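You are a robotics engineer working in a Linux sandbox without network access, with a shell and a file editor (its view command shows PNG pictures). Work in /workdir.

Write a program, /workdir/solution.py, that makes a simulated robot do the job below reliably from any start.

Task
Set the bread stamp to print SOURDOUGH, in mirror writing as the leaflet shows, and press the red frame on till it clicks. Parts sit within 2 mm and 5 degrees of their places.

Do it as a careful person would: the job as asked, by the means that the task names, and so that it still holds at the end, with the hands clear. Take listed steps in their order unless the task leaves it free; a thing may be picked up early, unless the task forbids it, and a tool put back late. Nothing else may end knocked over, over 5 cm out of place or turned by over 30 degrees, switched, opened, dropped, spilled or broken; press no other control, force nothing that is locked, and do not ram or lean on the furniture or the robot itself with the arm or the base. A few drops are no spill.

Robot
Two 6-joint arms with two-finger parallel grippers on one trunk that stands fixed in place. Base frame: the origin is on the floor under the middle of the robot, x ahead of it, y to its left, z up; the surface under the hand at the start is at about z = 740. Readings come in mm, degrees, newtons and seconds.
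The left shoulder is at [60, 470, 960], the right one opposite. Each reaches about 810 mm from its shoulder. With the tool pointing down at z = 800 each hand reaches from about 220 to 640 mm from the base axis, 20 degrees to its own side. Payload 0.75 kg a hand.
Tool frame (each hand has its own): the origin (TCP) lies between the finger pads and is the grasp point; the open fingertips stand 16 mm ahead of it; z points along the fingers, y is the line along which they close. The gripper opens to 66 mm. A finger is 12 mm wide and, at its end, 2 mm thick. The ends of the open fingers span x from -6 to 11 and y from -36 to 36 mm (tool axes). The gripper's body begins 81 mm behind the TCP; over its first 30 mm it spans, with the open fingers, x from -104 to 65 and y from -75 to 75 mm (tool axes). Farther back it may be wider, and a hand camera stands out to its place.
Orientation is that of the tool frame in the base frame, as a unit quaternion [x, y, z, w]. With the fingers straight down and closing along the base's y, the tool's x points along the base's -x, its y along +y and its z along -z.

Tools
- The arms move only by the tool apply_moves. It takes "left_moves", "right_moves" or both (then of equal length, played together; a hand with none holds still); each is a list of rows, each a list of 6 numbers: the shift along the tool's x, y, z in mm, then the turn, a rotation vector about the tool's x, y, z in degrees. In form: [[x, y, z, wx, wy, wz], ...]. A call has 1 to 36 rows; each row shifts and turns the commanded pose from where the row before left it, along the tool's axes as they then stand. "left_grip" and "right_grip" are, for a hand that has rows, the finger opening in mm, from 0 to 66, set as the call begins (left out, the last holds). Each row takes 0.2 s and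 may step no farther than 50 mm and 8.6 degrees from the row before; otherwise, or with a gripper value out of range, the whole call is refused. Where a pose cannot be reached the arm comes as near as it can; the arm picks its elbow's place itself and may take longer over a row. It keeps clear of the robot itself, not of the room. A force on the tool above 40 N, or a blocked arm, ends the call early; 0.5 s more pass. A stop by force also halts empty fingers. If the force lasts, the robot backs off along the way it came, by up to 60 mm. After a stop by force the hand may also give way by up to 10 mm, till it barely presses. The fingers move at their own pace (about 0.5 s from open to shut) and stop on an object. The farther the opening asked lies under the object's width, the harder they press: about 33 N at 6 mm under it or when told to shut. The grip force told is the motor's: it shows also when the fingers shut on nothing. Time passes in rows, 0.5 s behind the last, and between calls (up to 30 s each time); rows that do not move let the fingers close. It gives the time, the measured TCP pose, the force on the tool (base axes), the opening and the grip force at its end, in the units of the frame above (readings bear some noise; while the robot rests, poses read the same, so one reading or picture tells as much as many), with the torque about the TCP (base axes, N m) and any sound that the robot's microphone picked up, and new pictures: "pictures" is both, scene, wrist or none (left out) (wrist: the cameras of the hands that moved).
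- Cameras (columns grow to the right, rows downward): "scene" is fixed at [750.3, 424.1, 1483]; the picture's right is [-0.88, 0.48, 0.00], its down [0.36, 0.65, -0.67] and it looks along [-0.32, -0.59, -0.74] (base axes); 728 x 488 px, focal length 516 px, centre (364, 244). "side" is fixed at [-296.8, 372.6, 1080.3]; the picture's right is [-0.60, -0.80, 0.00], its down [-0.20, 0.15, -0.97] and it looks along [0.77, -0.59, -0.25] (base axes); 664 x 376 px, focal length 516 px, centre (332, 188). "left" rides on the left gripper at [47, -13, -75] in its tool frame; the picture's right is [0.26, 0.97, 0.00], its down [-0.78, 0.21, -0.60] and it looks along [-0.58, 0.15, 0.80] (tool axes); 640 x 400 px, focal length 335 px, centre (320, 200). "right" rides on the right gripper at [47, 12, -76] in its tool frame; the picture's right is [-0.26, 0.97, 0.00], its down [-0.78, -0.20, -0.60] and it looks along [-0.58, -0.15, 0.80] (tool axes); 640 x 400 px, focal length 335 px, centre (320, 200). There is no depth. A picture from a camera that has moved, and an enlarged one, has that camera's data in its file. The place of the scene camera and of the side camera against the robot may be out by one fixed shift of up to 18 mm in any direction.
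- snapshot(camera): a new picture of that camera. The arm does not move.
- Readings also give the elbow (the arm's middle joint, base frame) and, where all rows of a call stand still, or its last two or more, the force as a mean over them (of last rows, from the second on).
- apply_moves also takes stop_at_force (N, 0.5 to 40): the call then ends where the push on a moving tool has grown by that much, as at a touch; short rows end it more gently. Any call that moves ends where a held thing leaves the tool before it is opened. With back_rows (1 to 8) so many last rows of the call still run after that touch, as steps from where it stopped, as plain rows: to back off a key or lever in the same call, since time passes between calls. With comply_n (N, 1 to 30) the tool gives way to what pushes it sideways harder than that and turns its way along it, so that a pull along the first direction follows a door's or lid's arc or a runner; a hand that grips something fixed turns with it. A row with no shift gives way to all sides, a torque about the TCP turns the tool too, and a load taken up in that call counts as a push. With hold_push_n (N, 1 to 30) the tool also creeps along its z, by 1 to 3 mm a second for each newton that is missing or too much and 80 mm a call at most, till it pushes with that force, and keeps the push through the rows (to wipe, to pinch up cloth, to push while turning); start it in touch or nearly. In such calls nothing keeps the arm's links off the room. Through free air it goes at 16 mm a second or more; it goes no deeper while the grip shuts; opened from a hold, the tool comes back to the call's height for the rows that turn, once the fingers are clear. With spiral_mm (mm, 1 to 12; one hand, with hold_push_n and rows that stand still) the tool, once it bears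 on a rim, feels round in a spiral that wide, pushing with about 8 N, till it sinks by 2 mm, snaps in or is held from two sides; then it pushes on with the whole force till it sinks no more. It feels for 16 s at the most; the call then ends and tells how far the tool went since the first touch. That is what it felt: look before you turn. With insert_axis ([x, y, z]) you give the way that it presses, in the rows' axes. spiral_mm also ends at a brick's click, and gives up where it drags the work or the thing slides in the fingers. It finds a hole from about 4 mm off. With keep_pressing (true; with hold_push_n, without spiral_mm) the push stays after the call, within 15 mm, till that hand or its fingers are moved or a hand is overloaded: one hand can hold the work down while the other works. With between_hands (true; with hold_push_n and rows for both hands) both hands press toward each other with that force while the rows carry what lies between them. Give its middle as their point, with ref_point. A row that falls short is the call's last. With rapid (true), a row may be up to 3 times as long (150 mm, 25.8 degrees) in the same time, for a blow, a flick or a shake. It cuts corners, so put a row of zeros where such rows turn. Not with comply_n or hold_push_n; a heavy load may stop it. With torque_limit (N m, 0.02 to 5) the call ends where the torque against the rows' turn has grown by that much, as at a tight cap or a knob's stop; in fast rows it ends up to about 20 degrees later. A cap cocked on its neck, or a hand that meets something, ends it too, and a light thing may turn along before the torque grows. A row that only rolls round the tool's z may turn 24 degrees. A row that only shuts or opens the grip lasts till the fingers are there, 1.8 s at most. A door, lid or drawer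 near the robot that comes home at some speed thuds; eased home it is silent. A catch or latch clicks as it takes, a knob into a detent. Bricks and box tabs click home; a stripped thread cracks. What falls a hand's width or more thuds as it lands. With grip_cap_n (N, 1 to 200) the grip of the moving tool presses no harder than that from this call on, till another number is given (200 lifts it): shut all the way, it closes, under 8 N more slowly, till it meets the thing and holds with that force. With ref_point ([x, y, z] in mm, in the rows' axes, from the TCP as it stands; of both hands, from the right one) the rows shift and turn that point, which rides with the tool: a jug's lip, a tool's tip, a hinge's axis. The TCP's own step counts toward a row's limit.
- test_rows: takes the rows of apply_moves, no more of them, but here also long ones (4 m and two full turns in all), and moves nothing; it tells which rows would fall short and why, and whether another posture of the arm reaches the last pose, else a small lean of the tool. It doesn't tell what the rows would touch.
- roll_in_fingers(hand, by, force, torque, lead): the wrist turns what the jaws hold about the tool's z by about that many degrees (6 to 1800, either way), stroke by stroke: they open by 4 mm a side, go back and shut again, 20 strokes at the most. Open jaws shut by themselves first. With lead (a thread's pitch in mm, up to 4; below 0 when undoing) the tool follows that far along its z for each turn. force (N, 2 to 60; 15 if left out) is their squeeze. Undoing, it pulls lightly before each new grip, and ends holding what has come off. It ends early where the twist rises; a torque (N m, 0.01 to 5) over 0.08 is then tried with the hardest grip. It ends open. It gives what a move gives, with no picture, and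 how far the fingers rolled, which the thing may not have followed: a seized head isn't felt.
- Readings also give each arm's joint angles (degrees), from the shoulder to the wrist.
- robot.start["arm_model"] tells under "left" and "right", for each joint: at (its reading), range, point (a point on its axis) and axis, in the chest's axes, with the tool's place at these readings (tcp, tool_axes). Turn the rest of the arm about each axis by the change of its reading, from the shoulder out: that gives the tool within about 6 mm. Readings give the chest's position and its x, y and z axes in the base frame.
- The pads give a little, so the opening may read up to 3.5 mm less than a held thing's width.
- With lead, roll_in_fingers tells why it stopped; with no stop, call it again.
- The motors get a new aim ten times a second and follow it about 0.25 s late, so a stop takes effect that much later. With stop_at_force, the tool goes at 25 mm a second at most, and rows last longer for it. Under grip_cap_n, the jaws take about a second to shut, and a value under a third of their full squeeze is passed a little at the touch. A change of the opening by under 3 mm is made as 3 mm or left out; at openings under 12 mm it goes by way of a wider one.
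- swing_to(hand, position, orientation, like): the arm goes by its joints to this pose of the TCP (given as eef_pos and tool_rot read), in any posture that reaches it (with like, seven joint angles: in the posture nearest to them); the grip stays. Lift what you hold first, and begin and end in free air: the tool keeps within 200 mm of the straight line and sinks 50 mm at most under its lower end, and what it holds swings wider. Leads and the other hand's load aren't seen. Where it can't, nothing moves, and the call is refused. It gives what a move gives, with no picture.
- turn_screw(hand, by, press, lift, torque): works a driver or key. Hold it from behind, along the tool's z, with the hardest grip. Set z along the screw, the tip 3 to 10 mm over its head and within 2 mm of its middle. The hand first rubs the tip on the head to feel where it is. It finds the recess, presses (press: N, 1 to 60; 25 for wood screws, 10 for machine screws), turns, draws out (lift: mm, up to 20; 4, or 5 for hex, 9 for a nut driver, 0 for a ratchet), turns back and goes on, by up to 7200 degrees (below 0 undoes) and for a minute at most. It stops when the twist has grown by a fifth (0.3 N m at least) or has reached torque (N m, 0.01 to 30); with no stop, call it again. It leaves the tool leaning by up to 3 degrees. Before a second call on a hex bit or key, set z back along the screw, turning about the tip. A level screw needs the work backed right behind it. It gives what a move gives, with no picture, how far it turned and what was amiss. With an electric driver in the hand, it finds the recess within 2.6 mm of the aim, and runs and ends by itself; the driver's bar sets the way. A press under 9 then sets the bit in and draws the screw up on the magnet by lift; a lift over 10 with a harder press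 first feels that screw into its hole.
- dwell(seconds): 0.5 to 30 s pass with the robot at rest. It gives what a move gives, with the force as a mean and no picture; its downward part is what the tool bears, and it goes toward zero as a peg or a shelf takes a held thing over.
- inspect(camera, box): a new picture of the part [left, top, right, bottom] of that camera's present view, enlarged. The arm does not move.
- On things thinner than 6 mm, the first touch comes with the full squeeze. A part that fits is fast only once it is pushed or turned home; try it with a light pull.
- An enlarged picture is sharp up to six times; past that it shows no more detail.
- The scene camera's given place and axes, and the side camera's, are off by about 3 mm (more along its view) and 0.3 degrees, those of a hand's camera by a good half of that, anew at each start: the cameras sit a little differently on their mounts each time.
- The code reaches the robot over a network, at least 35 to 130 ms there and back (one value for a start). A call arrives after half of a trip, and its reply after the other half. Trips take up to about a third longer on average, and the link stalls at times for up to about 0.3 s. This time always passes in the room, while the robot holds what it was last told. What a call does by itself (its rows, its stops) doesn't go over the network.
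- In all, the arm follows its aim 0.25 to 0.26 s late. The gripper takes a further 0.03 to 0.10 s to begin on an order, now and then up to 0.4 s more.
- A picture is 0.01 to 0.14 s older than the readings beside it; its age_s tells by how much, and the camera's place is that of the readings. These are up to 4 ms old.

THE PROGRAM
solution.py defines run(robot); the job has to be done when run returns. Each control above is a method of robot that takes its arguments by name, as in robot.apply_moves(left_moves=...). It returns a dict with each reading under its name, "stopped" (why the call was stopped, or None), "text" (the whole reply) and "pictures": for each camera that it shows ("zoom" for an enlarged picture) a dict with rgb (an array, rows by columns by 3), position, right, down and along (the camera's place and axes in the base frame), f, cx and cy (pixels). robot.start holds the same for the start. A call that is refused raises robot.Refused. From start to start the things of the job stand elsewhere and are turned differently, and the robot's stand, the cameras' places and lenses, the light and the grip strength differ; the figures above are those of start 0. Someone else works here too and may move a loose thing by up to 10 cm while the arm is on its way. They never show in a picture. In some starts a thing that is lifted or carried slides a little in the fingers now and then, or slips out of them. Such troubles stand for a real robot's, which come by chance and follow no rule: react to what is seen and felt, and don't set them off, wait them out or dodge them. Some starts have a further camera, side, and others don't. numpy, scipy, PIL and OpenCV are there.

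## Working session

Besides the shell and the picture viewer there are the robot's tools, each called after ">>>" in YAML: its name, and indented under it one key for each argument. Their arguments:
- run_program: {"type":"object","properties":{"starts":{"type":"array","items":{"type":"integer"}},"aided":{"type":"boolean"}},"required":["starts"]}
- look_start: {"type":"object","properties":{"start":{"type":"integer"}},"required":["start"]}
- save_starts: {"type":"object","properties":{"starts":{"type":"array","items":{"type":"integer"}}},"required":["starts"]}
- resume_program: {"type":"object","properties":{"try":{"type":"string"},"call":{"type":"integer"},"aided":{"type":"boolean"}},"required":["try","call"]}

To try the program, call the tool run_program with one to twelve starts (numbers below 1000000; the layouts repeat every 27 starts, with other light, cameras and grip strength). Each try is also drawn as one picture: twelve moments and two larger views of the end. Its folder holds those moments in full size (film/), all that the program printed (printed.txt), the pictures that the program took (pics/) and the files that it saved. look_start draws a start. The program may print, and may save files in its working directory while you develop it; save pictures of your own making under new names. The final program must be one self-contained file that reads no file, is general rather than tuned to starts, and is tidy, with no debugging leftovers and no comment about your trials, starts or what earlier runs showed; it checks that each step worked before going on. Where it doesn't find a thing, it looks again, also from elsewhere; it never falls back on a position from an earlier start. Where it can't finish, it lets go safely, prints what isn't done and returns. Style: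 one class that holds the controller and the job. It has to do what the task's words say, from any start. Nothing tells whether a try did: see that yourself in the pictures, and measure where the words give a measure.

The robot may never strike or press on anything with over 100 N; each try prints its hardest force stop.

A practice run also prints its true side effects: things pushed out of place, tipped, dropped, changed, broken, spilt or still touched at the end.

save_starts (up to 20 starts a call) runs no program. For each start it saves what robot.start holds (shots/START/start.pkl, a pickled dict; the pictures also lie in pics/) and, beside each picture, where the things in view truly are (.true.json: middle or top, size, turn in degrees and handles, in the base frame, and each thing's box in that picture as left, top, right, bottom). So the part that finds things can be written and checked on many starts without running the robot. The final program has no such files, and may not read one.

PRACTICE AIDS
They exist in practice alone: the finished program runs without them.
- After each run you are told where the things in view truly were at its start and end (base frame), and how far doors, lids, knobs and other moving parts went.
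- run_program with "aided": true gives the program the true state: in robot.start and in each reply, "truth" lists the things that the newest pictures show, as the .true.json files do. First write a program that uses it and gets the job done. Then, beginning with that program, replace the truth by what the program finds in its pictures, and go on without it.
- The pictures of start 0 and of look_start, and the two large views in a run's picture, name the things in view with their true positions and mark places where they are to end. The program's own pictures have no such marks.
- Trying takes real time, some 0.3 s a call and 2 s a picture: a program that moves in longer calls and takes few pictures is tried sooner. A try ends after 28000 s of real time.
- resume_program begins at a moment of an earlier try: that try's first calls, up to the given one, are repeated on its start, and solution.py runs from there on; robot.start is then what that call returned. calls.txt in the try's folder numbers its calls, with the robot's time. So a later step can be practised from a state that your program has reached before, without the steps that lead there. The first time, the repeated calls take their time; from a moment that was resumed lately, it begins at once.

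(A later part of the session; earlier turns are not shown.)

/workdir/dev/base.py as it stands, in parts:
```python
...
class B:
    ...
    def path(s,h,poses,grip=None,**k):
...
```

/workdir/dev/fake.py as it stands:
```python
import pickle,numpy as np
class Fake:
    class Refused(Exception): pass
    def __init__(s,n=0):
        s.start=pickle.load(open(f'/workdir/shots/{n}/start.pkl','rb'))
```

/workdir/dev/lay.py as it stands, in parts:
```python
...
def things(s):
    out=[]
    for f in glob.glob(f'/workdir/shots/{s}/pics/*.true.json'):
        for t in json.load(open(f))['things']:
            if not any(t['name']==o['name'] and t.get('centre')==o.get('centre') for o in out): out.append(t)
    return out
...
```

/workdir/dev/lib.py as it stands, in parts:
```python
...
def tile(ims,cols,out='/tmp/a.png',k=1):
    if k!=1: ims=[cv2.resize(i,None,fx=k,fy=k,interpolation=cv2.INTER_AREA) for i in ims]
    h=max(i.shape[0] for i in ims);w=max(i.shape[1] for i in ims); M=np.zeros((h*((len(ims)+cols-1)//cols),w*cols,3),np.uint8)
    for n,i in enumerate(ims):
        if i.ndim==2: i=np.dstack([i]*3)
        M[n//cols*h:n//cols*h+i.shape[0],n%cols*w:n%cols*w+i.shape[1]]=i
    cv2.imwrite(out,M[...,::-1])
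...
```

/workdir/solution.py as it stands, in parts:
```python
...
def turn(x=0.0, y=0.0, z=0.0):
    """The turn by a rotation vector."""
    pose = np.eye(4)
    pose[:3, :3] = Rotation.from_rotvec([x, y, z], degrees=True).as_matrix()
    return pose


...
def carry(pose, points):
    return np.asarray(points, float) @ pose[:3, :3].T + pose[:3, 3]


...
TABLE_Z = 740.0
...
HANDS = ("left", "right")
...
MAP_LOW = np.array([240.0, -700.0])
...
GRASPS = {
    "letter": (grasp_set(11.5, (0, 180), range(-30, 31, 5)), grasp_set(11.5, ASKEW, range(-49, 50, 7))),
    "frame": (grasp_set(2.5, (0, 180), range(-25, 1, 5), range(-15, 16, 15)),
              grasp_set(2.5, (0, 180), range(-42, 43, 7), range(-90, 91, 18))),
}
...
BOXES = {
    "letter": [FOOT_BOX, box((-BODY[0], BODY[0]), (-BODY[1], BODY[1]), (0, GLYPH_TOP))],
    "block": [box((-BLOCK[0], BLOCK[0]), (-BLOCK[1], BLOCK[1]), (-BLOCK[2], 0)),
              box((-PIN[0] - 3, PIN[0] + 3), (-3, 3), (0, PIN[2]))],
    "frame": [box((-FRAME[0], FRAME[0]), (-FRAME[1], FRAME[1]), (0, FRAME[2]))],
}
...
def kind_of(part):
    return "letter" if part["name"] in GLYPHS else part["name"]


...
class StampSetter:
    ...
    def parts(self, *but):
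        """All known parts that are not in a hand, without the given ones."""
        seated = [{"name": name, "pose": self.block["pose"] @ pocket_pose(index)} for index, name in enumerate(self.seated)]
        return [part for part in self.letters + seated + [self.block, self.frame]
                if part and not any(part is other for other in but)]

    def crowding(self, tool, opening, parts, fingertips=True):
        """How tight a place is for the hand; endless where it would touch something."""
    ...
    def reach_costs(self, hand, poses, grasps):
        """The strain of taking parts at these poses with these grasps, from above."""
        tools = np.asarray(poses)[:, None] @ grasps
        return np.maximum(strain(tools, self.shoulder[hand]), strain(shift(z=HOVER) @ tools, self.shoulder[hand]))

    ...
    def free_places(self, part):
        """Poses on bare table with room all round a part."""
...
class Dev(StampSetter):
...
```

```bash
cd /workdir; sed -n 346,680p src/h_class.py; cat dev/dbg.py dev/full.py dev/res.sh dev/brief.py dev/lib.py dev/ed.py
```

```text
        return best

    def free_places(self, part):
        """Poses on bare table with room all round a part."""
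        spots = table_grid(0.0, 6 * CELL).reshape(-1, 3)
        spots = spots[(spots[:, 0] > 285) & (spots[:, 0] < 600) & (np.abs(spots[:, 1] + 130) < 400)]
        places = np.array([shift(*spot) @ turn(z=angle) for spot in spots for angle in range(0, 360, 30)])
        outline = shell(BOXES[kind_of(part)][0] * (1, 1, 0), 24 if kind_of(part) == "letter" else 40)
        points = outline @ np.swapaxes(places[:, :3, :3], 1, 2) + places[:, None, :3, 3]
        taken = CELL * ndimage.distance_transform_edt(self.keep_out == TABLE_Z)
        room = np.minimum(distance_to(points, self.parts(part)), map_values(taken, points)).min(1)
        room = np.minimum(room, points[..., 0].min(1) - 245)
        return places[room > 28], 0.5 * np.clip(1 - room[room > 28] / 60, 0, 1)

    def plan_relay(self, part, goals):
        """A move to a free place from which a part can be fitted with ease."""
        (grasps, grasp_costs), any_grasps = GRASPS[kind_of(part)]
        places, costs = self.free_places(part)
        onward = np.min([self.reach_costs(hand, places, grasps) + self.reach_costs(hand, goals, grasps).min(0) + grasp_costs
                         for hand in HANDS], axis=(0, 2))
        costs = costs + onward + norm(places[:, :2, 3] - goals[0][:2, 3]) / 1500
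        good = costs < costs.min(initial=np.inf) + 1.0
        return self.plan(part, any_grasps, places[good], costs[good], False)

    def bring(self, parts, goals, fit):
        """Fit one of these parts at one of the goals, or first move it to where that can be done."""
        plans = [(self.plan(part, GRASPS[kind_of(part)][0], goals, np.zeros(len(goals)), True), part, fit) for part in parts]
        if min(plan[0][0] for plan in plans) > RELAY_COST:
            for part in parts:
                cost, *move = self.plan_relay(part, goals)
                plans.append(((cost + RELAY_COST, *move), part, self.put_down))
        (cost, hand, grasp, place), part, finish = min(plans, key=lambda plan: plan[0][0])
        if hand is None:
            raise RuntimeError(f"no way found to take the {kind_of(part)}")
        self.take(hand, part, grasp)
        finish(hand, place)

    # ------------------------------------------------------------ taking and leaving

    def forget(self, part):
        self.letters = [other for other in self.letters if other is not part]
        self.frame = None if part is self.frame else self.frame
        self.last_seen = part["pose"][:3, 3]

    def sight(self, hand, part, rough):
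        """Look closely at a part on the table and bring its pose up to date."""
        guess, name = part["pose"], part["name"]
        if name == "frame":
            view, pivot = self.view(hand), carry(inv(guess), self.pose(hand)[:3, 3]) * (1, 0, 0)
            pose, score, _ = fit_part([view], frame_edges, guess, pivot, (3, 1), (4, 1.5, 0.8))
            pose = locate_slab(view, frame_edges, guess, pivot) if rough or score < 0.5 else pose
        else:
            span = 24 if rough else 6
            view = self.view(hand, carry(guess, box((-14 - span, 14 + span), (-14 - span, 14 + span), (0, GLYPH_TOP))))
            pose = (read_letter(view, guess, span, name) or (None, None))[1]
        if pose is None or not self.is_level(hand, pose, 0.0):
            self.forget(part)
            raise RuntimeError(f"the {name} is not where it was")
        pose = flat(self.level(hand, pose, 0.0) @ pose)
        part["pose"] = pose = facing(pose, guess) if name in SYMMETRIC else pose
        if abs(wrap(heading(pose) - heading(guess))) > 15:
            raise RuntimeError(f"the {name} has been turned")

    def take(self, hand, part, grasp):
        above = shift(z=HOVER) @ part["pose"] @ grasp
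        if part is self.frame:
            above = self.vantage(hand, above, carry(part["pose"], FRAME_TOP[:, :3]))
        self.travel(hand, above, opening_for(part, grasp))
        self.sight(hand, part, True)
        self.move(hand, shift(z=HOVER - 10) @ part["pose"] @ grasp, shift(z=22) @ part["pose"] @ grasp, step=15)
        self.sight(hand, part, False)
        goal = part["pose"] @ grasp
        if norm((self.pose(hand) - goal)[:2, 3]) > 5:
            self.move(hand, shift(z=17) @ goal, step=6)
        self.nudge(hand, shift(z=14) @ goal, goal, step=5)
        if (np.abs((inv(goal) @ self.pose(hand))[:3, 3]) > (2.0, 2.0, 1.8)).any():
            self.nudge(hand, goal)
        self.set_grip(hand, 0)
        if not -6 < self.width(hand) - span_of(part, grasp) < 2:
            self.let_go(hand, opening_for(part, grasp))
            raise RuntimeError(f"the fingers did not close well on the {part['name']}")
        self.forget(part)
        self.load = {"name": part["name"], "hand": hand, "grip": inv(self.pose(hand)) @ part["pose"]}
        self.load["grip"][1, 3] = inv(grasp)[1, 3]
        self.move(hand, shift(z=30) @ self.pose(hand), step=10)
        self.check_load()

    def load_pose(self):
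        return self.pose(self.load["hand"]) @ self.load["grip"]

    def check_load(self):
        if self.width(self.load["hand"]) < 6:
            self.last_seen = self.load_pose()[:3, 3]
            name, self.load = self.load["name"], None
            raise RuntimeError(f"the {name} is not in the fingers")

    def sight_load(self, view):
        """Bring up to date how the carried part sits in the fingers."""
        guess, name = self.load_pose(), self.load["name"]
        if name == "frame":
            pivot = inv(self.load["grip"])[:3, 3] * (1, 0, 0)
            pose, score, _ = fit_part([view], frame_edges, guess, pivot, (4, 3), (5, 2, 0.8))
            self.debug("frame in hand", round(score, 2))
        else:
            pose, score = fit_letter(view, name, guess)
            if score < 0.65 and (found := read_letter(view, guess, 9, name)):
                pose, score = facing(found[1], guess) if name in SYMMETRIC else found[1], 1.0
        if score < 0.5:
            raise RuntimeError(f"the {name} cannot be made out in the fingers")
        self.load["grip"] = inv(self.pose(self.load["hand"])) @ pose

    def let_go(self, hand, opening=None):
        """Take the push off, open, and draw the fingers up and away."""
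        self.move(hand, self.pose(hand))
        self.load = None
        self.set_grip(hand, opening or self.width(hand) + 13)
        self.move(hand, shift(z=HOVER) @ self.pose(hand), step=12)

    def put_down(self, hand, place):
        part = {"name": self.load["name"], "pose": place}
        self.travel(hand, shift(z=35) @ place @ inv(self.load["grip"]))
        self.check_load()
        self.sight_load(self.view(hand, None if part["name"] == "frame" else carry(self.load_pose(), GLYPH_BOX * 2)))
        goal = place @ inv(self.load["grip"])
        self.move(hand, shift(z=10) @ goal, step=12)
        self.nudge(hand, shift(z=-5) @ goal)
        self.let_go(hand)
        if part["name"] == "frame":
            self.frame = part
        else:
            self.letters.append(part)

    def put_aside(self):
        """Put the carried part on a free place nearby."""
        hand, grasp = self.load["hand"], inv(self.load["grip"])
        places, costs = self.free_places(self.load)
        costs += self.reach_costs(hand, places, grasp[None])[:, 0] + norm((places - self.pose(hand))[:, :2, 3]) / 300
        for place in places[np.argsort(costs)[:np.isfinite(costs).sum()]]:
            if self.crowding(place @ grasp, self.width(hand) + 13, self.parts()) < 1:
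                return self.put_down(hand, place)
        raise RuntimeError(f"no free place for the {self.load['name']}")

    # ------------------------------------------------------------ putting the stamp together

    def sight_block(self, hand, view, along, rough):
        """Bring the block's pose up to date from a close picture of it round a place along its length.
        Gives the edge samples that were looked for, with how well each was found."""
        pose, pivot = self.block["pose"], (along, 0, 0)
        blockers = solids(self.load_pose(), SHAPES[kind_of(self.load)], 1.5) if self.load else []
        if rough:
            guesses = itertools.chain([pose], self.slab_guesses("block", [view]))
            found = (locate_slab(view, self.block_model, guess, pivot, blockers) for guess in guesses)
            pose = next((each for each in found if each is not None), None)
        if pose is not None:
            blockers += solids(pose, SHAPES["frame"], 1.5) if self.framed else []
            pose, score, samples = fit_part([view], self.block_model, pose, pivot, (5, 1.5), (6, 2, 0.6), blockers)
            self.debug("block", round(score, 2), len(samples))
            if score > 0.5 and len(samples) > 30 and self.is_level(hand, pose, BLOCK[2]):
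                self.block["pose"] = flat(self.level(hand, pose, BLOCK[2]) @ pose, BLOCK[2])
                return samples
        self.block_moved = True
        raise RuntimeError("the block is not where it was")

    def insert(self, hand, goal):
        """Lower the carried part to its seat on the block, looking and correcting on the way."""
        seat = inv(self.block["pose"]) @ goal
        is_frame = self.load["name"] == "frame"
        entry = BODY[2] - POCKET_DEPTH if is_frame else POCKET_DEPTH
        half_x, half_y = WINDOW if is_frame else FOOT[:2]
        corners = box((-half_x, half_x), (-half_y, half_y), (0,))

        def tool_at(height):
            return self.block["pose"] @ shift(z=height) @ seat @ inv(self.load["grip"])

        def look(rough=False):
            """How high the part's corners are over the seat, and how far the worst lies beside it."""
            self.check_load()
            around = np.vstack([carry(self.load_pose(), GLYPH_BOX * 1.4),
                                carry(self.block["pose"] @ seat, box((-35, 35), (-30, 30), (8, 8)))])
            view = self.view(hand, None if rough or is_frame else around)
            self.sight_load(view)
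            self.sight_block(hand, view, seat[0, 3], rough)
            if not np.isfinite(strain(tool_at(0), self.shoulder[hand])):
                raise RuntimeError(f"the place of the {self.load['name']} is out of reach")
            off = carry(inv(self.block["pose"] @ seat) @ self.load_pose(), corners) - corners
            self.debug("off", twist(inv(self.block["pose"] @ seat) @ self.load_pose()))
            return off[:, 2].mean(), np.abs(off[:, :2]).max()

        landmarks = carry(self.block["pose"], box(seat[0, 3] + np.arange(-10, 51, 10), (-25, 0, 25), (0, 10)))
        self.travel(hand, self.vantage(hand, tool_at(entry + 55), landmarks))
        look(rough=True)
        while norm((tool_at(0) - self.pose(hand))[:2, 3]) > 55:
            self.move(hand, between(self.pose(hand), tool_at(entry + 40), 55)[0])
            look()
        self.move(hand, tool_at(entry + 35), tool_at(entry + 26), step=15)
        look()
        self.move(hand, tool_at(entry + 10), step=6)
        pushes = rubs = 0
        for _ in range(16):
            height, miss = look()
            if height < 2.0 + 1.5 * is_frame:
                return
            if height > entry + 16 or pushes > 3:
                break
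            if height < entry - 1.9:
                if pushes:
                    self.debug("wiggle")
                    self.wiggle(hand, 4.0)
                self.nudge(hand, tool_at(-2), step=2.5)
                pushes += 1
            elif miss < 1.2 and height > entry + 0.5:
                self.nudge(hand, tool_at(entry - 4), step=2.5)
                rubs = 0
            elif miss < 1.7 and height < entry + 0.5 and rubs < 2:
                if rubs:
                    self.nudge(hand, tool_at(entry - 6), step=2.5)
                self.debug("wiggle")
                self.wiggle(hand, 7.0)
                rubs += 1
            elif miss < 4.5:
                self.nudge(hand, tool_at(entry + 3))
            else:
                self.move(hand, tool_at(entry + 8), step=6)
        raise RuntimeError(f"the {self.load['name']} would not go into its place")

    def set_letter(self, hand, goal):
        index = len(self.seated)
        self.insert(hand, goal)
        self.let_go(hand)
        self.seated += WORD[index]
        around = carry(self.block["pose"], box(pocket_x(index) + np.array([-45, 45]), (-32, 32), (0, 18)))
        samples = self.sight_block(hand, self.view(hand, around), pocket_x(index), False)
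        self.debug("seated", letter_scores(samples))
        if letter_scores(samples)[index] < 0.4:
            self.seated, self.last_seen = WORD[:index], goal[:3, 3]
            raise RuntimeError(f"the {WORD[index]} does not sit in its pocket")

    def next_letter(self):
        name = WORD[len(self.seated)]

        def loose():
            return [letter for letter in self.letters if letter["name"] == name]

        if not loose() and not self.search(lambda covered: loose(), self.last_seen):
            raise RuntimeError(f"no {name} can be found")
        goal = self.block["pose"] @ pocket_pose(len(self.seated))
        self.bring(loose(), [goal, goal @ turn(z=180)][:1 + (name in SYMMETRIC)], self.set_letter)

    def lay_frame(self, hand, goal):
        self.clicked = False
        self.insert(hand, goal)
        self.let_go(hand)
        self.framed = True

    def fetch_frame(self):
        self.frame = self.frame or self.find_again("frame", self.last_seen)
        self.bring([self.frame], [self.block["pose"], self.block["pose"] @ turn(z=180)], self.lay_frame)

    def press_frame(self):
        """Push the frame home with a fingertip on each of its rails."""
        touches, costs = PRESSES
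        costs = [costs + self.reach_costs(hand, [self.block["pose"]], touches)[0] + 0.2 * (hand not in self.busy)
                 for hand in HANDS]
        side, choice = np.unravel_index(np.argmin(costs), np.shape(costs))
        hand, touch = HANDS[side], touches[choice]
        self.travel(hand, shift(z=HOVER) @ self.block["pose"] @ touch, WINDOW[1] + FRAME[1] - 2)
        self.sight_block(hand, self.view(hand), 0, True)
        self.move(hand, shift(z=HOVER - 10) @ self.block["pose"] @ touch, shift(z=20) @ self.block["pose"] @ touch, step=12)
        for _ in range(3):
            self.sight_block(hand, self.view(hand), 0, False)
            goal = self.block["pose"] @ touch
            if abs((inv(goal) @ self.pose(hand))[1, 3]) < 2.5:
                break
            self.nudge(hand, shift(z=16) @ goal)
        self.nudge(hand, shift(z=10) @ goal, shift(z=-4) @ goal)
        self.debug("touch", (inv(goal) @ self.pose(hand))[:3, 3])
        for force in (25, 30, 30):
            if not self.clicked:
                self.note(self.robot.apply_moves(**{hand + "_moves": [[0.0] * 6] * 6}, hold_push_n=force,
                                                 insert_axis=(-self.pose(hand)[2, :3]).tolist()))
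                self.debug("pressed", force, (inv(goal) @ self.pose(hand))[:3, 3], self.state[hand + "_mean force"])
        self.withdraw(hand)
        if not self.clicked:
            raise RuntimeError("the frame has not clicked")

    # ------------------------------------------------------------ the job

    def withdraw(self, hand):
        self.anchor(hand)
        self.move(hand, shift(z=np.clip(TRAVEL_Z - self.pose(hand)[2, 3], 0, HOVER)) @ self.pose(hand), step=12)

    def step(self):
        """Do the next thing that is to be done."""
        if self.block is None:
            self.survey()
        elif self.block_moved:
            self.block, self.block_moved = self.find_again("block", self.block["pose"][:3, 3]), False
        elif self.load:
            self.check_load()
            self.put_aside()
        elif self.seated != WORD:
            self.next_letter()
        elif not self.framed:
            self.fetch_frame()
        else:
            self.press_frame()

    def work(self):
        setbacks = 0
        for _ in range(MOST_STEPS):
            if self.framed and self.clicked or setbacks > MOST_SETBACKS:
                break
            try:
                self.step()
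            except (RuntimeError, self.robot.Refused) as trouble:
                print("Setback:", trouble)
                setbacks += 1
        self.finish()

    def finish(self):
        for hand in sorted(self.busy):
            if self.holds(hand):
                self.put_aside()
            self.park(hand)
        if self.seated != WORD:
            print(f"Not done: the letters {WORD[len(self.seated):]} are not set, and the frame is not on.")
        elif not (self.framed and self.clicked):
            print("Not done: the letters are set, but the frame has not clicked home.")
        else:
            print(f"Done: the stamp prints {WORD}, and the frame has clicked home.")

import pickle,time,glob
np.set_printoptions(precision=2,suppress=True,linewidth=200)
def DEBUG(*a): print('      ',*a)
class Counted:
    def __init__(s,robot): s.r=robot; s.n=0; s.start=robot.start; s.Refused=robot.Refused
    def __getattr__(s,name):
        def call(**k):
            s.n+=1; r=getattr(s.r,name)(**k)
            heard=[l for l in r.get('text','').split('\n') if any(w in l.lower() for w in ('sound','heard','click','thud'))]
            if heard or r.get('stopped'): print('HEARD',s.n,heard,r.get('stopped'),{k:v for k,v in r.items() if 'sound' in k})
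            return r
        return call
class Dev(StampSetter):
    def __init__(s,robot,resume=None):
        s.n=0; s.log=[]
        if resume:
            s.clicked=s.framed=s.block_moved=False; s.__dict__.update(pickle.load(open(resume,'rb'))); s.robot=Counted(robot); s.robot.n=int(resume[-7:-4])
            if 'left_eef_pos' in robot.start: s.note(robot.start)
            s.outlooks=[o for hand in HANDS for o in s.outlooks_of(hand)]
        else: super().__init__(Counted(robot))
    def checkpoint(s,what):
        print('      checkpoint',s.robot.n,what)
        d={k:v for k,v in s.__dict__.items() if k not in('robot','outlooks','overviews','log')}
        d['state']={k:v for k,v in s.state.items() if k!='pictures'}; d['overviews']=[]
        pickle.dump(d,open(f'ck{s.robot.n:03d}.pkl','wb'))
    def view(s,hand,points=None):
        v=super().view(hand,points); s.n+=1; v['n']=s.n
        pickle.dump({**v,'clear':np.packbits(v['clear']),'rgb':cv2.imencode('.png',v['rgb'])[1],'tool':s.pose(hand),'read':s.reading[hand],'width':s.width(hand),'hand':hand,'load':s.load,'block':s.block,'frame':s.frame,'seated':s.seated},open(f'v{s.n:03d}.pkl','wb'))
        return v
    def follow(s,hand,path,grip=None,**o):
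        q0=joint_angles(s.reading[hand],s.shoulder[hand]); a0=joint_angles(s.aim[hand],s.shoulder[hand])
        super().follow(hand,path,grip,**o); r=True
        q=joint_angles(s.reading[hand],s.shoulder[hand]); a=joint_angles(s.aim[hand],s.shoulder[hand])
        s.log.append((hand,s.state['t'],q0,a0,np.array(path),a,q,s.state[hand+'_contact_force'],r,s.width(hand),s.load and s.load['name'],0))
        e=s.reading[hand][:3,3]-tool_pose(path[-1],s.shoulder[hand])[:3,3]
        print(f"   t={s.state['t']:.1f} #{s.robot.n} {hand[0]} n={len(path)} err",e,'q',q-path[-1],'F',s.state[hand+'_contact_force'])
    def debug(s,*a): print(f'      v{s.n}',*a)
    def step(s):
        s.checkpoint('step'); return super().step()
    def survey(s):
        super().survey()
        print('SURVEY t',s.state['t'],' '.join(f"{l['name']}:{l['pose'][0,3]:.0f},{l['pose'][1,3]:.0f},{heading(l['pose']):.0f}" for l in s.parts()))
        pickle.dump((s.overviews,s.letters,s.block,s.frame),open('ov.pkl','wb'))
    def take(s,hand,part,grasp):
        g=grasp@DOWN; tilt=np.degrees(np.arcsin(grasp[2,0])); spin=np.degrees(np.arctan2(-grasp[0,1],grasp[1,1]))
        print('TAKE',hand,part['name'],part['pose'][:2,3].round(),round(heading(part['pose'])),f'spin {spin:.0f} tilt {tilt:.0f} x {grasp[0,3]:.0f}','q',s.joints_for(hand,part['pose']@grasp).round(),'cpu',round(time.process_time(),1))
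        super().take(hand,part,grasp); print('   width',s.width(hand))
    def sight_load(s,view):
        g=s.load['grip']; super().sight_load(view); d=twist(inv(g)@s.load['grip'])
        if np.abs(d).max()>.7: s.debug('load moved',d)
    def dump(s): pickle.dump(s.log,open('log.pkl','wb'))
def run(robot):
    s=Dev(robot)
    try: s.work()
    finally: s.dump(); print("\n"*2000+'END',s.seated,s.framed,s.clicked,s.state['t'])
# res.sh <run> <call>
printf "def run(robot):\n    s=Dev(robot,resume='/workdir/runs/$1/ck%03d.pkl')\n    try: s.work()\n    finally: s.dump(); print('\\\\n'*2000+'END',s.seated,s.framed,s.clicked,s.state['t'])\n" $2 > /workdir/dev/_res.py
sh /workdir/dev/mk.sh _res
import sys,re,glob
for f in sorted(glob.glob(f'/workdir/runs/{sys.argv[1]}*/printed.txt')):
  print('=====',f.split('/')[-2]); line=''
  for l in open(f):
    l=l.rstrip()
    m=re.match(r'\s+v(\d+) off \[(.*)\]',l)
    if m:
        v=[float(x) for x in m[2].split()]
        if abs(v[0])+abs(v[1])<20 and v[2]<28: line+=f' ({v[0]:.1f},{v[1]:.1f},{v[2]:.1f}'+(f' r{v[3]:.0f},{v[4]:.0f},{v[5]:.0f}' if max(map(abs,v[3:]))>2 else '')+')'
        else: line+=f' v{m[1]}' if not re.search(r' v\d+$',line) else ''
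    elif 'wiggle' in l: line+='W'
    elif 'checkpoint' in l: ck=l.split()[1]
    elif l.startswith('   t='):
        m=re.search(r'F \[(.*?)\](.*)',l); F=[float(x) for x in m[1].split(',')]
        if F[2]>9: line+=f' F{F[2]:.0f}'
    elif l.startswith('   width'): line+=' w'+l.split()[-1]
    elif ' seated [' in l:
        v=[float(x) for x in re.search(r'\[(.*)\]',l)[1].split()]; v=[x for x in v if x>0]; line+=f' s{v[-1] if v else 0:.2f}'
    elif 'pitch [' in l:
        m=re.search(r'\[(.*)\] (.*)',l); e=sorted(map(int,m[1].split(','))); line+=f' p{e[-1]}/{e[-2]}'
    elif 'load moved' in l:
        v=[abs(float(x)) for x in re.search(r'\[(.*)\]',l)[1].split()]
        if max(v[:3])>2.5 or max(v[3:])>4: line+=' LM'+re.sub(r'\s+',' ',re.search(r'\[(.*)\]',l)[0])
    elif re.match(r'\s+v\d+ (load|block|frame in)',l) or not l or l.startswith('SURVEY'): pass
    elif re.match(r'\s+v\d+ (touch|pressed)',l): line+=' '+re.sub(r'\s+',' ',l.split(None,1)[1])
    elif l.startswith('TAKE'):
        print(line); line=f'#{ck} '+re.sub(r'\s+',' ',re.sub(r' q .*','',l[5:])).replace('left','L').replace('right','R').replace('spin ','s').replace('tilt ','t')
    else: print(line); line=l[:200]
  print(line)
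import glob,pickle,sys,json,time,os
for f in sorted(glob.glob('/workdir/src/[a-g]_*.py')): exec(compile(open(f).read(),f,'exec'))
np.set_printoptions(precision=2,suppress=True,linewidth=200)
def draw(view,pose,rows,im=None,k=1):
    if im is None: im=cv2.resize(view['rgb'],None,fx=k,fy=k,interpolation=cv2.INTER_CUBIC)
    a=project(view,carry(pose,rows[:,:3]-rows[:,3:6]))[0]*k-.5;b=project(view,carry(pose,rows[:,:3]+rows[:,3:6]))[0]*k-.5
    for i,(p,q) in enumerate(zip(a,b)):
        if np.abs(p).max()>5000: continue
        h=rows[i,10] if rows.shape[1]>10 else 1
        cv2.line(im,tuple((p*16).astype(int).tolist()),tuple((q*16).astype(int).tolist()),(0,255,0) if h>0.4 else (255,0,255),1,cv2.LINE_AA,4)
    return im
def tile(ims,cols,out='/tmp/a.png',k=1):
    if k!=1: ims=[cv2.resize(i,None,fx=k,fy=k,interpolation=cv2.INTER_AREA) for i in ims]
    h=max(i.shape[0] for i in ims);w=max(i.shape[1] for i in ims); M=np.zeros((h*((len(ims)+cols-1)//cols),w*cols,3),np.uint8)
    for n,i in enumerate(ims):
        if i.ndim==2: i=np.dstack([i]*3)
        M[n//cols*h:n//cols*h+i.shape[0],n%cols*w:n%cols*w+i.shape[1]]=i
    cv2.imwrite(out,M[...,::-1])
def text(im,s,y=14):
    cv2.putText(im,s,(3,y),0,.5,(0,0,0),3); cv2.putText(im,s,(3,y),0,.5,(255,255,0),1); return im
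def loadv(run,n):
    d=run if os.path.isdir(str(run)) else glob.glob(f'/workdir/runs/{run}*')[0]
    v=pickle.load(open(f'{d}/v{n:03d}.pkl','rb')); v['rgb']=cv2.imdecode(v['rgb'],1)
    if v['clear'].ndim==1: v['clear']=np.unpackbits(v['clear']).reshape(v['rgb'].shape[:2])
    return v

def DEBUG(*a): print('      ',*a)

def camera_pose(view):
    pose = shift(*view["position"])
    pose[:3, :3] = Rotation.from_matrix(np.c_[view["right"], view["down"], view["along"]]).as_matrix()
    return pose
def sub(path, old, new, count=1):
    path=path if '/' in path else __import__('glob').glob(f'/workdir/src/{path}_*.py')[0]
    s=open(path).read(); assert old in s, (path, old); open(path,'w').write(s.replace(old,new,count))
def cut(path, start, end, new):
    """replace from start up to (not including) end"""
    path=path if '/' in path else __import__('glob').glob(f'/workdir/src/{path}_*.py')[0]
    s=open(path).read(); i=s.index(start); j=s.index(end,i+1) if end else len(s)
    open(path,'w').write(s[:i]+new+s[j:])
```

```bash
cd /workdir; ls runs | tail -20; python3 dev/brief.py 022_start6; cat dev/t5.py; cat dev/t10.py; ls shots | head -40; du -sh runs; df -h /workdir | tail -1
```

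```text
014_start0
014_start8
015_start0
015_start8
016_start0
016_start8
017_start8
018_start8
019_start8
020_start8
021_start1
021_start2
021_start4
021_start5
022_start10
022_start11
022_start32
022_start6
022_start7
022_start9
===== 022_start6

#57 L S [395. 170.] 88 s-0 t-0 x -0 w17.8 F9
#76 R S [324. 32.] -60 s-0 t5 x 1 w17.8 LM[-0.54 0.16 3.51 0.14 0.27 -0.12] p44/23 v41 (0.6,0.6,17.7) (-0.9,1.3,7.8)W (0.2,-0.4,2.5) (0.7,-0.2,0.8 r-1,-3,0) s0.90
#106 R O [391. -59.] -6 s-0 t-0 x -0 w17.8 p89/20 v51 (0.9,-0.5,17.3) (-0.7,0.3,5.4) LM[ 2.83 -0.43 -2.07 -0.35 -3.93 0.15] (1.7,0.3,-0.9 r1,-2,-0) s0.89
#131 R U [ 326. -398.] -111 s-0 t-10 x -2 w17.8 p113/27 v60 (0.8,-0.2,17.1) (-0.8,0.5,6.8)W (-1.8,1.6,2.7) (-1.7,1.5,2.5)W (-0.6,0.5,1.0) s0.69
#161 R R [ 364. -166.] -175 s-0 t-0 x -0 w17.8 p117/52 v71 (-0.9,-0.1,17.8) (0.1,0.0,3.7) (0.1,0.3,0.9) s0.90
#188 R D [333. -54.] -38 s180 t-0 x 0 w17.8 p171/63 v80 (-0.4,-1.1,17.5) (0.3,-0.4,3.6) (0.0,0.2,0.4) s0.83
#215 L O [629. 84.] 3 s-12 t-42 x -7
Setback: the O is not where it was
#222 L O [628. 83.] -177 s168 t-35 x 6 w18.1
Setback: the O cannot be made out in the fingers LM[-0.11 -0.8 0.24 -1.08 -0.93 -5.49]
#247 R O [348. -16.] 90 s-0 t-5 x -1 w17.8 p151/37 v98 (1.0,0.3,17.1) (1.2,-0.1,2.7) (-0.9,-0.1,1.3) s0.85
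#274 L U [417. 55.] -50 s-0 t-0 x -0 w17.8
#292 R U [348. 8.] -150 s180 t-10 x 2 w17.8 p148/60 v110 (0.5,-1.5,11.7) (1.3,-0.9,9.3) (1.7,-1.2,10.8) (-0.4,-0.7,8.7) (1.6,-0.2,5.4) (-0.4,-0.3,0.4 r-2,1,3) s0.75
#325 R G [ 342. -232.] 41 s-0 t15 x 3 w17.8 p127/69 v122 (1.2,-3.3,13.2) (1.2,-0.6,7.7)W (0.5,0.3,7.6)W (1.0,-0.2,0.3 r-0,-2,0) s0.84
#353 L H [289. 182.] 60 s-0 t20 x 4 w17.8 LM[-0.37 -3.18 0.18 -0.69 0.05 -0.18] p118/37 v132 (-0.3,2.3,16.3) (2.0,1.1,8.4) (-1.6,-0.7,12.0) (1.6,0.5,11.6) (0.5,-1.0,11.2) (-0.3,-1.5,6.8)W (0.2,-0.7,1.2) s0.90
Setback: no way found to take the frame
Setback: no way found to take the frame
Setback: no way found to take the frame
Setback: no way found to take the frame
Setback: no way found to take the frame
Setback: no way found to take the frame
Setback: no way found to take the frame
Setback: no way found to take the frame
Setback: no way found to take the frame
Setback: no way found to take the frame
Setback: no way found to take the frame
Not done: the letters are set, but the frame has not clicked home.
END SOURDOUGH False False 570.1
import sys,time; sys.path[:0]=['/workdir','/workdir/dev']
from fake import Fake
from lay import things
from solution import *
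def world(n):
    s=StampSetter(Fake(n)); s.keep_out=np.full(MAP_SHAPE,TABLE_Z); s.keep_out[:,:15]=2000
    P=table_grid(0); s.keep_out+=np.clip((P[...,0]-670)*2.2,0,None)*(P[...,1]>-350)*(P[...,1]<100)
    for t in things(n):
        if 'yaw' not in t: continue
        pose=shift(*t['centre'][:2],740)@turn(z=t['yaw'])
        if t['name'].startswith('letter'): s.letters.append(dict(name=t['name'][7].upper(),pose=pose))
        elif 'stamp block' in t['name']: s.block=dict(name='block',pose=flat(pose@turn(z=180*(t['yaw']>0)),30))
        elif 'frame' in t['name']: s.frame=dict(name='frame',pose=pose)
    return s
if __name__=='__main__':
  for n in range(27):
    s=world(n); out=[]; t0=time.time()
    def take(hand,part,grasp): s.cur=part; tl=np.degrees(np.arccos(-grasp[2,2])); out.append(f"{part['name']}{hand[0]}{tl:.0f}"+(f"@{grasp[0,3]:.0f}" if part['name']=='frame' else ''))
    def put(hand,place): s.cur['pose']=place; out[-1]+='>'
    def fit(hand,place): s.letters=[l for l in s.letters if l is not s.cur]; s.seated+=s.cur['name']
    s.take=take; s.put_down=put; s.set_letter=fit
    try:
        while len(s.seated)<9 and len(out)<20:
            if not any(l['name']==WORD[len(s.seated)] for l in s.letters): s.seated+=WORD[len(s.seated)]; out.append('?'); continue
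            s.next_letter()
        done=[]
        while not done and len(out)<20: s.bring([s.frame],[s.block['pose'],s.block['pose']@turn(z=180)],lambda h,p:done.append(1))
    except Mishap as e: out.append('FAIL '+str(e))
    print(n,' '.join(out),round(time.time()-t0,1))
exec(open('/workdir/dev/lib.py').read())
def DEBUG(*a): pass
import re
def cases():
    out=[]
    for d in sorted(glob.glob('runs/02[1-9]*')):
        L=open(d+'/printed.txt').read().split('\n')
        for i,l in enumerate(L):
            if 'pitch [' in l and (m:=re.match(r'\s+v(\d+) block',L[i+1])):
                n=int(m[1]); v=loadv(d,n); w=loadv(d,n+1)
                if not v['load'] or not w['block']: continue
                # the levelled pose in the next view's terms; undo the change of correction
                v['blk']=solids(v['tool']@v['load']['grip'],SHAPES['frame' if v['load']['name']=='frame' else 'letter'],1.5)
                tip_w=w['tool'][:3,:3]@w['read'][:3,:3].T; rise=(w['tool']-w['read'])[2,3]
                t=v['read'].copy(); t[:3,:3]=tip_w@t[:3,:3]; t[2,3]+=rise
                v['true']=v['tool']@inv(t)@w['block']['pose']; v['run']=d[5:]
                v['pivot']=(0 if v['load']['name']=='frame' else pocket_x(len(v['seated'])),0,0)
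                out.append(v)
    return out
if __name__=='__main__':
    C=cases(); pickle.dump(C,open('/tmp/cases.pkl','wb')); print(len(C))
    E=np.array([twist(inv(c['block']['pose']@shift(*c['pivot']))@c['true']@shift(*c['pivot'])) for c in C]); print(np.abs(E).mean(0),np.abs(E).max(0))
    v=loadv('022_start10',134); blk=solids(v['tool']@v['load']['grip'],SHAPES['letter'],1.5); e=lambda eye: stamp_edges(eye,v['seated']); ims=[]
    for y in (0,-14,14,7,-7):
      for x in (0,10):
        f=fit_part([v],e,v['block']['pose']@shift(x,y),(-42,0,0),(12,4),(11,4,1.5,.8),blk); print(x,y,round(f[1],2),round(evidence(f)),twist(inv(v['block']['pose']@shift(-42))@f[0]@shift(-42)))
        ims.append(draw(v,f[0],f[2])[:250,:320])
    tile(ims,5,k=1.2)
0
1
10
11
12
13
14
15
16
17
18
19
2
20
21
22
23
24
25
26
3
4
5
6
7
8
9
2.5G	runs
/dev/vda        252G  4.2G   78G   6% /
```

```bash
cd /workdir; ls runs/022_start6* | grep -v '^v[0-9]' | head -40; python3 dev/brief.py 022_start10
```

```text
calls.txt
ck000.pkl
ck057.pkl
ck076.pkl
ck106.pkl
ck131.pkl
ck161.pkl
ck188.pkl
ck215.pkl
ck222.pkl
ck239.pkl
ck247.pkl
ck274.pkl
ck292.pkl
ck325.pkl
ck353.pkl
ck386.pkl
film
film.png
log.pkl
ov.pkl
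pics
printed.txt
solution.py
===== 022_start10

#88 R S [377. -96.] 3 s-0 t-0 x -0 w17.9 p20/0 v51 (-0.4,1.0,18.5) (-0.6,0.9,7.3)W (0.4,-0.3,3.1) (1.8,-0.1,-0.1 r0,-3,0) s0.90
#118 R O [ 403. -161.] 114 s-0 t-0 x -0 w17.9 p89/4 v61 (-0.3,0.9,17.4) (-0.7,0.6,6.8)W (0.7,-0.3,2.3) (1.9,0.0,-0.5 r0,-3,0) s0.86
#146 R U [ 460. -392.] -93 s-0 t-0 x -0
Setback: the U is not where it was
#149 L U [475. 85.] -77 s-0 t-0 x -0 w17.9 F11
#167 R U [324. 80.] -120 s180 t-15 x 3 w17.9 p116/41 v75 (-1.1,0.1,17.8) (1.9,-0.4,5.2) (1.0,0.2,1.4) s0.68
#194 R R [ 437. -331.] -18 s-0 t-0 x -0 w17.9 p151/76 v84 (-1.1,-0.8,17.2) (0.0,-0.1,3.7) (1.2,0.2,0.6 r-0,-3,-0) s0.91
#220 R D [ 378. -227.] 73 s-0 t5 x 1 w17.9 p143/50 v93 (-0.6,-0.8,17.5) (0.4,-0.2,4.6) (-0.7,0.6,0.9) s0.84
#245 R O [356. -10.] -134 s180 t-10 x 2 w17.9 p144/40 v102 (1.5,-0.9,17.7) (-0.9,0.3,11.2) (-0.2,0.4,7.6)W (0.1,-0.1,2.5) (1.0,0.2,1.5) s0.71
#275 R U [ 410. -400.] -92 s180 t-10 x 2 w17.9 p-3/-8
Setback: the block is not where it was
Setback: the block cannot be found
Setback: the block cannot be found
Setback: the block cannot be found
Setback: the block cannot be found
Setback: the block cannot be found
Setback: the block cannot be found
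Setback: the block cannot be found
Setback: the block cannot be found
Setback: the block cannot be found
Setback: the block cannot be found
Setback: the block cannot be found F16
Not done: the letters UGH are not set, and the frame is not on.
END SOURDO False False 1512.2
```

View /workdir/runs/022_start6/film.png

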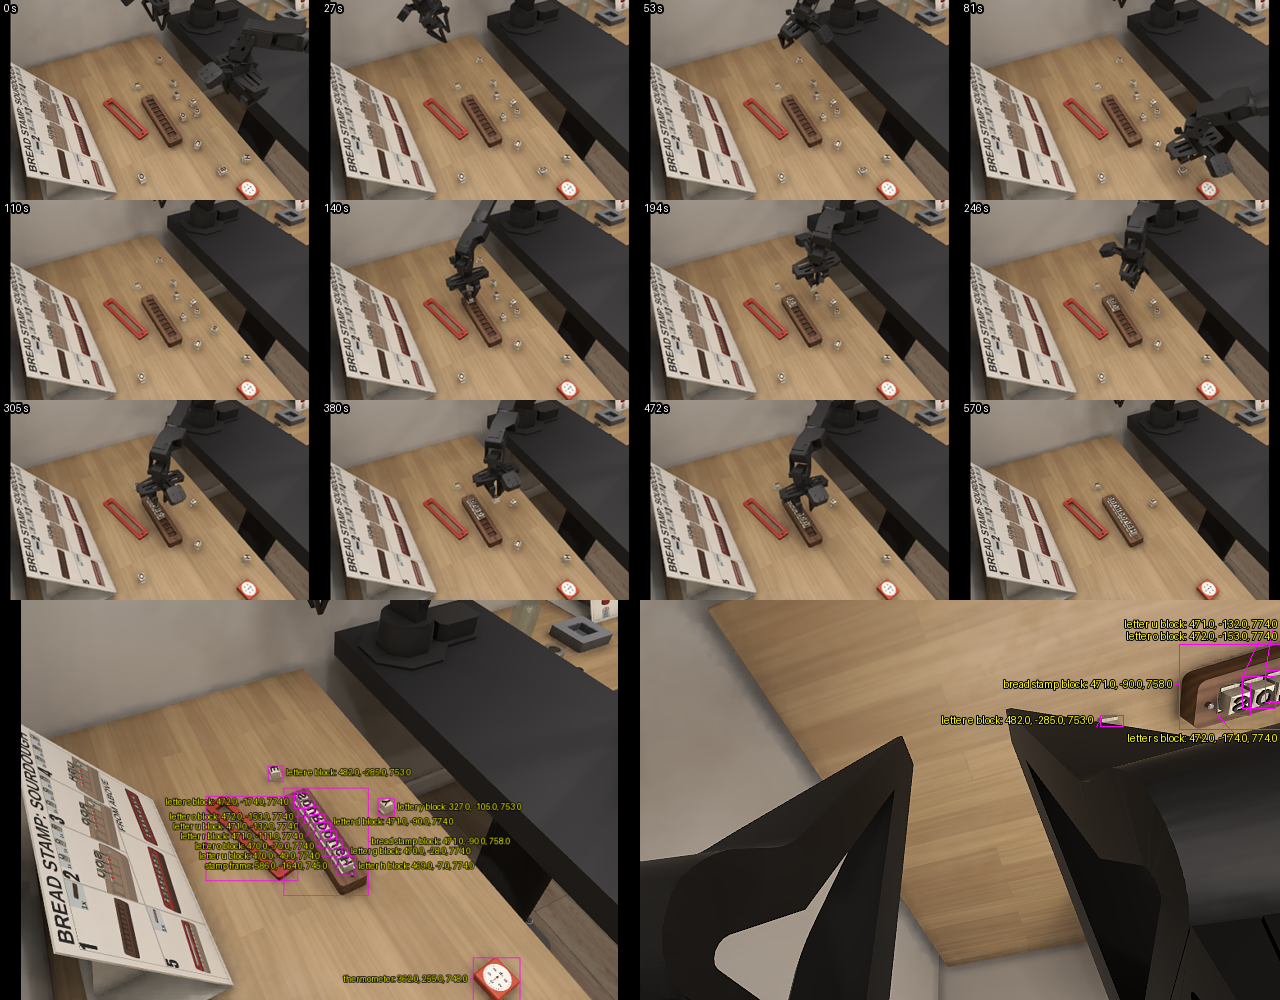

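```bash
cd /workdir; cat > dev/t11.py <<'E'
import sys; sys.path[:0]=['/workdir','/workdir/dev']
from fake import Fake
from solution import *
exec(open('dev/lib.py').read().split('np.set_printoptions')[1].split('\n',1)[1])
s=Dev(Fake(6),resume='runs/022_start6/ck386.pkl')
im=np.clip((s.keep_out-TABLE_Z)*3,0,255).astype(np.uint8); im=cv2.resize(np.dstack([im]*3),None,fx=4,fy=4,interpolation=0)
for p in s.parts():
    c=carry(p['pose'],BOXES[kind_of(p)][0])[:,:2]-MAP_LOW
    cv2.polylines(im,[cv2.convexHull(c[:,::-1].astype(np.int32))],True,(255,255,0))
tile([im],1)
goals=[s.block['pose'],s.block['pose']@turn(z=180)]
part=s.frame
for nm,(G,c) in zip(('fit','any'),GRASPS['frame']):
  for hand in HANDS:
    r=s.reach_costs(hand,[part['pose']],G)[0]; g=s.reach_costs(hand,goals,G).min(0)
    cr=np.array([s.crowding(part['pose']@x,57,s.parts(part)) if np.isfinite(a) else np.inf for x,a in zip(G,r)])
    print(nm,hand,len(G),np.isfinite(r).sum(),np.isfinite(cr).sum(),(r+cr+c).min(),np.isfinite(g).sum(),g.min(),(r+cr+c+g).min())
    if nm=='fit': print([[round(s.crowding(q@x,57,s.parts(part),False),1) for x in G[::3]] for q in goals])
pl,co=s.free_places(part); print(len(pl))
E
cat dev/fake.py; python3 dev/t11.py
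```

```text
import pickle,numpy as np
class Fake:
    class Refused(Exception): pass
    def __init__(s,n=0):
        s.start=pickle.load(open(f'/workdir/shots/{n}/start.pkl','rb'))
fit left 36 0 0 inf 0 inf inf
[[0.0, 0.0, 0.0, 0.0, 0.0, 0.0, 0.0, 0.0, 0.0, 0.0, 0.0, 0.0], [0.0, 0.0, 0.0, 0.0, 0.0, 0.0, 0.0, 0.0, 0.0, 0.0, 0.0, 0.0]]
fit right 36 0 0 inf 36 0.0 inf
[[0.0, 0.0, 0.0, 0.0, 0.0, 0.0, 0.0, 0.0, 0.0, 0.0, 0.0, 0.0], [0.0, 0.0, 0.0, 0.0, 0.0, 0.0, 0.0, 0.0, 0.0, 0.0, 0.0, 0.0]]
any left 286 0 0 inf 72 0.0 inf
any right 286 0 0 inf 286 0.0 inf
1106
```

```bash
cd /workdir; python3 - <<'E'
import pickle,numpy as np
s=pickle.load(open('shots/6/start.pkl','rb'))
print(s['arm_model']['right']['range'])
E
cat dev/lay.py; python3 - <<'E'
import sys; sys.path[:0]=['/workdir','/workdir/dev']
from lay import things
import numpy as np
for n in range(27):
    T=things(n); o=[]
    for t in T:
        if 'stamp block' in t['name'] or 'frame' in t['name']: o.append(f"{t['name'][-5:]} {t['centre'][0]:.0f},{t['centre'][1]:.0f},{t.get('yaw',0):.0f}")
    L=np.array([t['centre'] for t in T if t['name'].startswith('letter')])
    d=np.minimum(np.hypot(L[:,0]-60,L[:,1]-470+0),np.hypot(L[:,0]-60,L[:,1]+470))
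    print(n,' | '.join(sorted(o)),'| n',len(L),'x',L[:,0].min(),L[:,0].max(),'y',L[:,1].min(),L[:,1].max(),'far',d.max().round(), [t['name'] for t in T if not any(k in t['name'] for k in('letter','stamp','leaflet'))])
E
```

```text
[[-175.0, 175.0], [-104.0, 70.0], [0.0, 0.0], [2.0, 178.0], [-175.0, 175.0], [-105.0, 126.0], [-175.0, 175.0]]
import json,pickle,glob,numpy as np
def things(s):
    out=[]
    for f in glob.glob(f'/workdir/shots/{s}/pics/*.true.json'):
        for t in json.load(open(f))['things']:
            if not any(t['name']==o['name'] and t.get('centre')==o.get('centre') for o in out): out.append(t)
    return out
if __name__=='__main__':
  for s in range(27):
    d=pickle.load(open(f'shots/{s}/start.pkl','rb'))
    T=things(s)
    print(s,list(d['pictures']),d['pictures']['scene']['position'],d['pictures']['scene']['f'],d['pictures']['scene']['rgb'].shape,d['pictures']['left']['f'],d['pictures']['left']['rgb'].shape,d['left_eef_pos'],d['right_eef_pos'],d['chest position'])
    print('   ',' '.join(f"{t['name'][7]}({t['centre'][0]:.0f},{t['centre'][1]:.0f},{t['yaw']:.0f})" for t in T if t['name'].startswith('letter')))
    print('   ','; '.join(f"{t['name']} {t.get('centre')} {t.get('size')} {t.get('yaw')}" for t in T if not t['name'].startswith('letter')))
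0 block 479,-119,-93 | frame 599,-123,-94 | n 11 x 306.0 557.0 y -296.0 194.0 far 644.0 ['thermometer', 'green mailer right inner wall', 'salt box']
1 block 464,-76,-82 | frame 571,-141,-95 | n 11 x 277.0 432.0 y -363.0 145.0 far 522.0 ['thermometer', 'green mailer right inner wall']
2 block 443,-134,-90 | frame 532,-40,86 | n 11 x 320.0 482.0 y -305.0 160.0 far 521.0 ['thermometer', 'green mailer right inner wall', 'green mailer right wall top']
3 block 508,-173,-79 | frame 619,-63,-96 | n 11 x 321.0 553.0 y -443.0 81.0 far 655.0 ['thermometer', 'green mailer right inner wall', 'green mailer right front ear']
4 block 503,-235,-78 | frame 602,-130,-91 | n 11 x 291.0 517.0 y -452.0 40.0 far 647.0 ['thermometer', 'green mailer right inner wall', 'green mailer right wall top']
5 block 318,-350,-90 | frame 592,-120,86 | n 11 x 301.0 646.0 y -347.0 200.0 far 704.0 ['thermometer', 'green mailer right inner wall']
6 block 474,-91,-89 | frame 586,-164,106 | n 11 x 302.0 625.0 y -398.0 175.0 far 684.0 ['thermometer', 'green mailer right inner wall', 'green mailer right wall top']
7 block 507,-188,166 | frame 518,23,82 | n 11 x 301.0 585.0 y -291.0 144.0 far 699.0 ['thermometer', 'green mailer right inner wall', 'green mailer right wall top']
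8 block 428,83,70 | frame 550,-191,86 | n 11 x 292.0 584.0 y -396.0 85.0 far 692.0 ['thermometer', 'green mailer right inner wall', 'green mailer right wall top']
9 block 467,-93,-85 | frame 593,-233,-90 | n 11 x 294.0 572.0 y -415.0 166.0 far 632.0 ['thermometer']
10 block 496,-100,-100 | frame 594,-148,-90 | n 11 x 298.0 482.0 y -389.0 81.0 far 572.0 ['thermometer', 'green mailer right inner wall', 'salt box']
11 block 442,-238,-103 | frame 568,-247,97 | n 11 x 284.0 645.0 y -385.0 74.0 far 696.0 ['thermometer', 'green mailer right inner wall', 'green mailer right wall top']
12 block 466,-85,-84 | frame 602,-159,-84 | n 11 x 291.0 482.0 y -415.0 151.0 far 529.0 ['thermometer', 'green mailer right inner wall', 'salt box']
13 block 464,-111,-90 | frame 442,192,91 | n 11 x 289.0 584.0 y -327.0 187.0 far 634.0 ['thermometer', 'green mailer right inner wall', 'salt box']
14 block 467,-214,-83 | frame 559,-116,-93 | n 11 x 287.0 510.0 y -534.0 62.0 far 623.0 ['thermometer', 'green mailer right inner wall', 'green mailer right wall top']
15 block 481,-130,-85 | frame 578,-76,-82 | n 11 x 277.0 600.0 y -335.0 106.0 far 611.0 ['thermometer', 'green mailer right inner wall', 'green mailer right wall top']
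16 block 464,-131,-91 | frame 602,-164,83 | n 11 x 315.0 568.0 y -354.0 188.0 far 675.0 ['thermometer', 'green mailer right inner wall', 'salt box']
17 block 462,-66,-97 | frame 575,-128,82 | n 11 x 300.0 482.0 y -381.0 170.0 far 547.0 ['thermometer', 'green mailer right inner wall', 'green mailer right wall top']
18 block 478,-120,-91 | frame 557,-216,91 | n 11 x 282.0 533.0 y -335.0 157.0 far 605.0 ['thermometer', 'green mailer right inner wall', 'green mailer right wall top']
19 block 415,-188,-91 | frame 530,-168,85 | n 11 x 277.0 533.0 y -496.0 68.0 far 648.0 ['thermometer', 'green mailer right inner wall', 'salt box']
20 block 467,-144,-93 | frame 592,-259,94 | n 11 x 303.0 584.0 y -393.0 104.0 far 658.0 ['thermometer', 'green mailer right inner wall', 'salt box']
21 block 498,-68,-88 | frame 602,-43,-104 | n 11 x 297.0 579.0 y -352.0 116.0 far 584.0 ['thermometer']
22 block 495,-120,-70 | frame 607,-268,88 | n 11 x 308.0 608.0 y -359.0 169.0 far 722.0 ['thermometer', 'green mailer right inner wall', 'salt box']
23 block 503,-160,74 | frame 609,-262,-92 | n 11 x 363.0 628.0 y -388.0 66.0 far 704.0 ['thermometer', 'green mailer right inner wall', 'green mailer right wall top']
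24 block 417,-170,-89 | frame 509,-18,91 | n 11 x 262.0 524.0 y -335.0 136.0 far 521.0 ['thermometer', 'green mailer right inner wall']
25 block 411,-114,-96 | frame 533,-4,-85 | n 11 x 267.0 558.0 y -335.0 89.0 far 530.0 ['thermometer', 'green mailer right inner wall', 'green mailer right wall top']
26 block 436,-165,-85 | frame 522,-157,-88 | n 11 x 277.0 601.0 y -335.0 89.0 far 670.0 ['thermometer', 'green mailer right inner wall', 'salt box']
```

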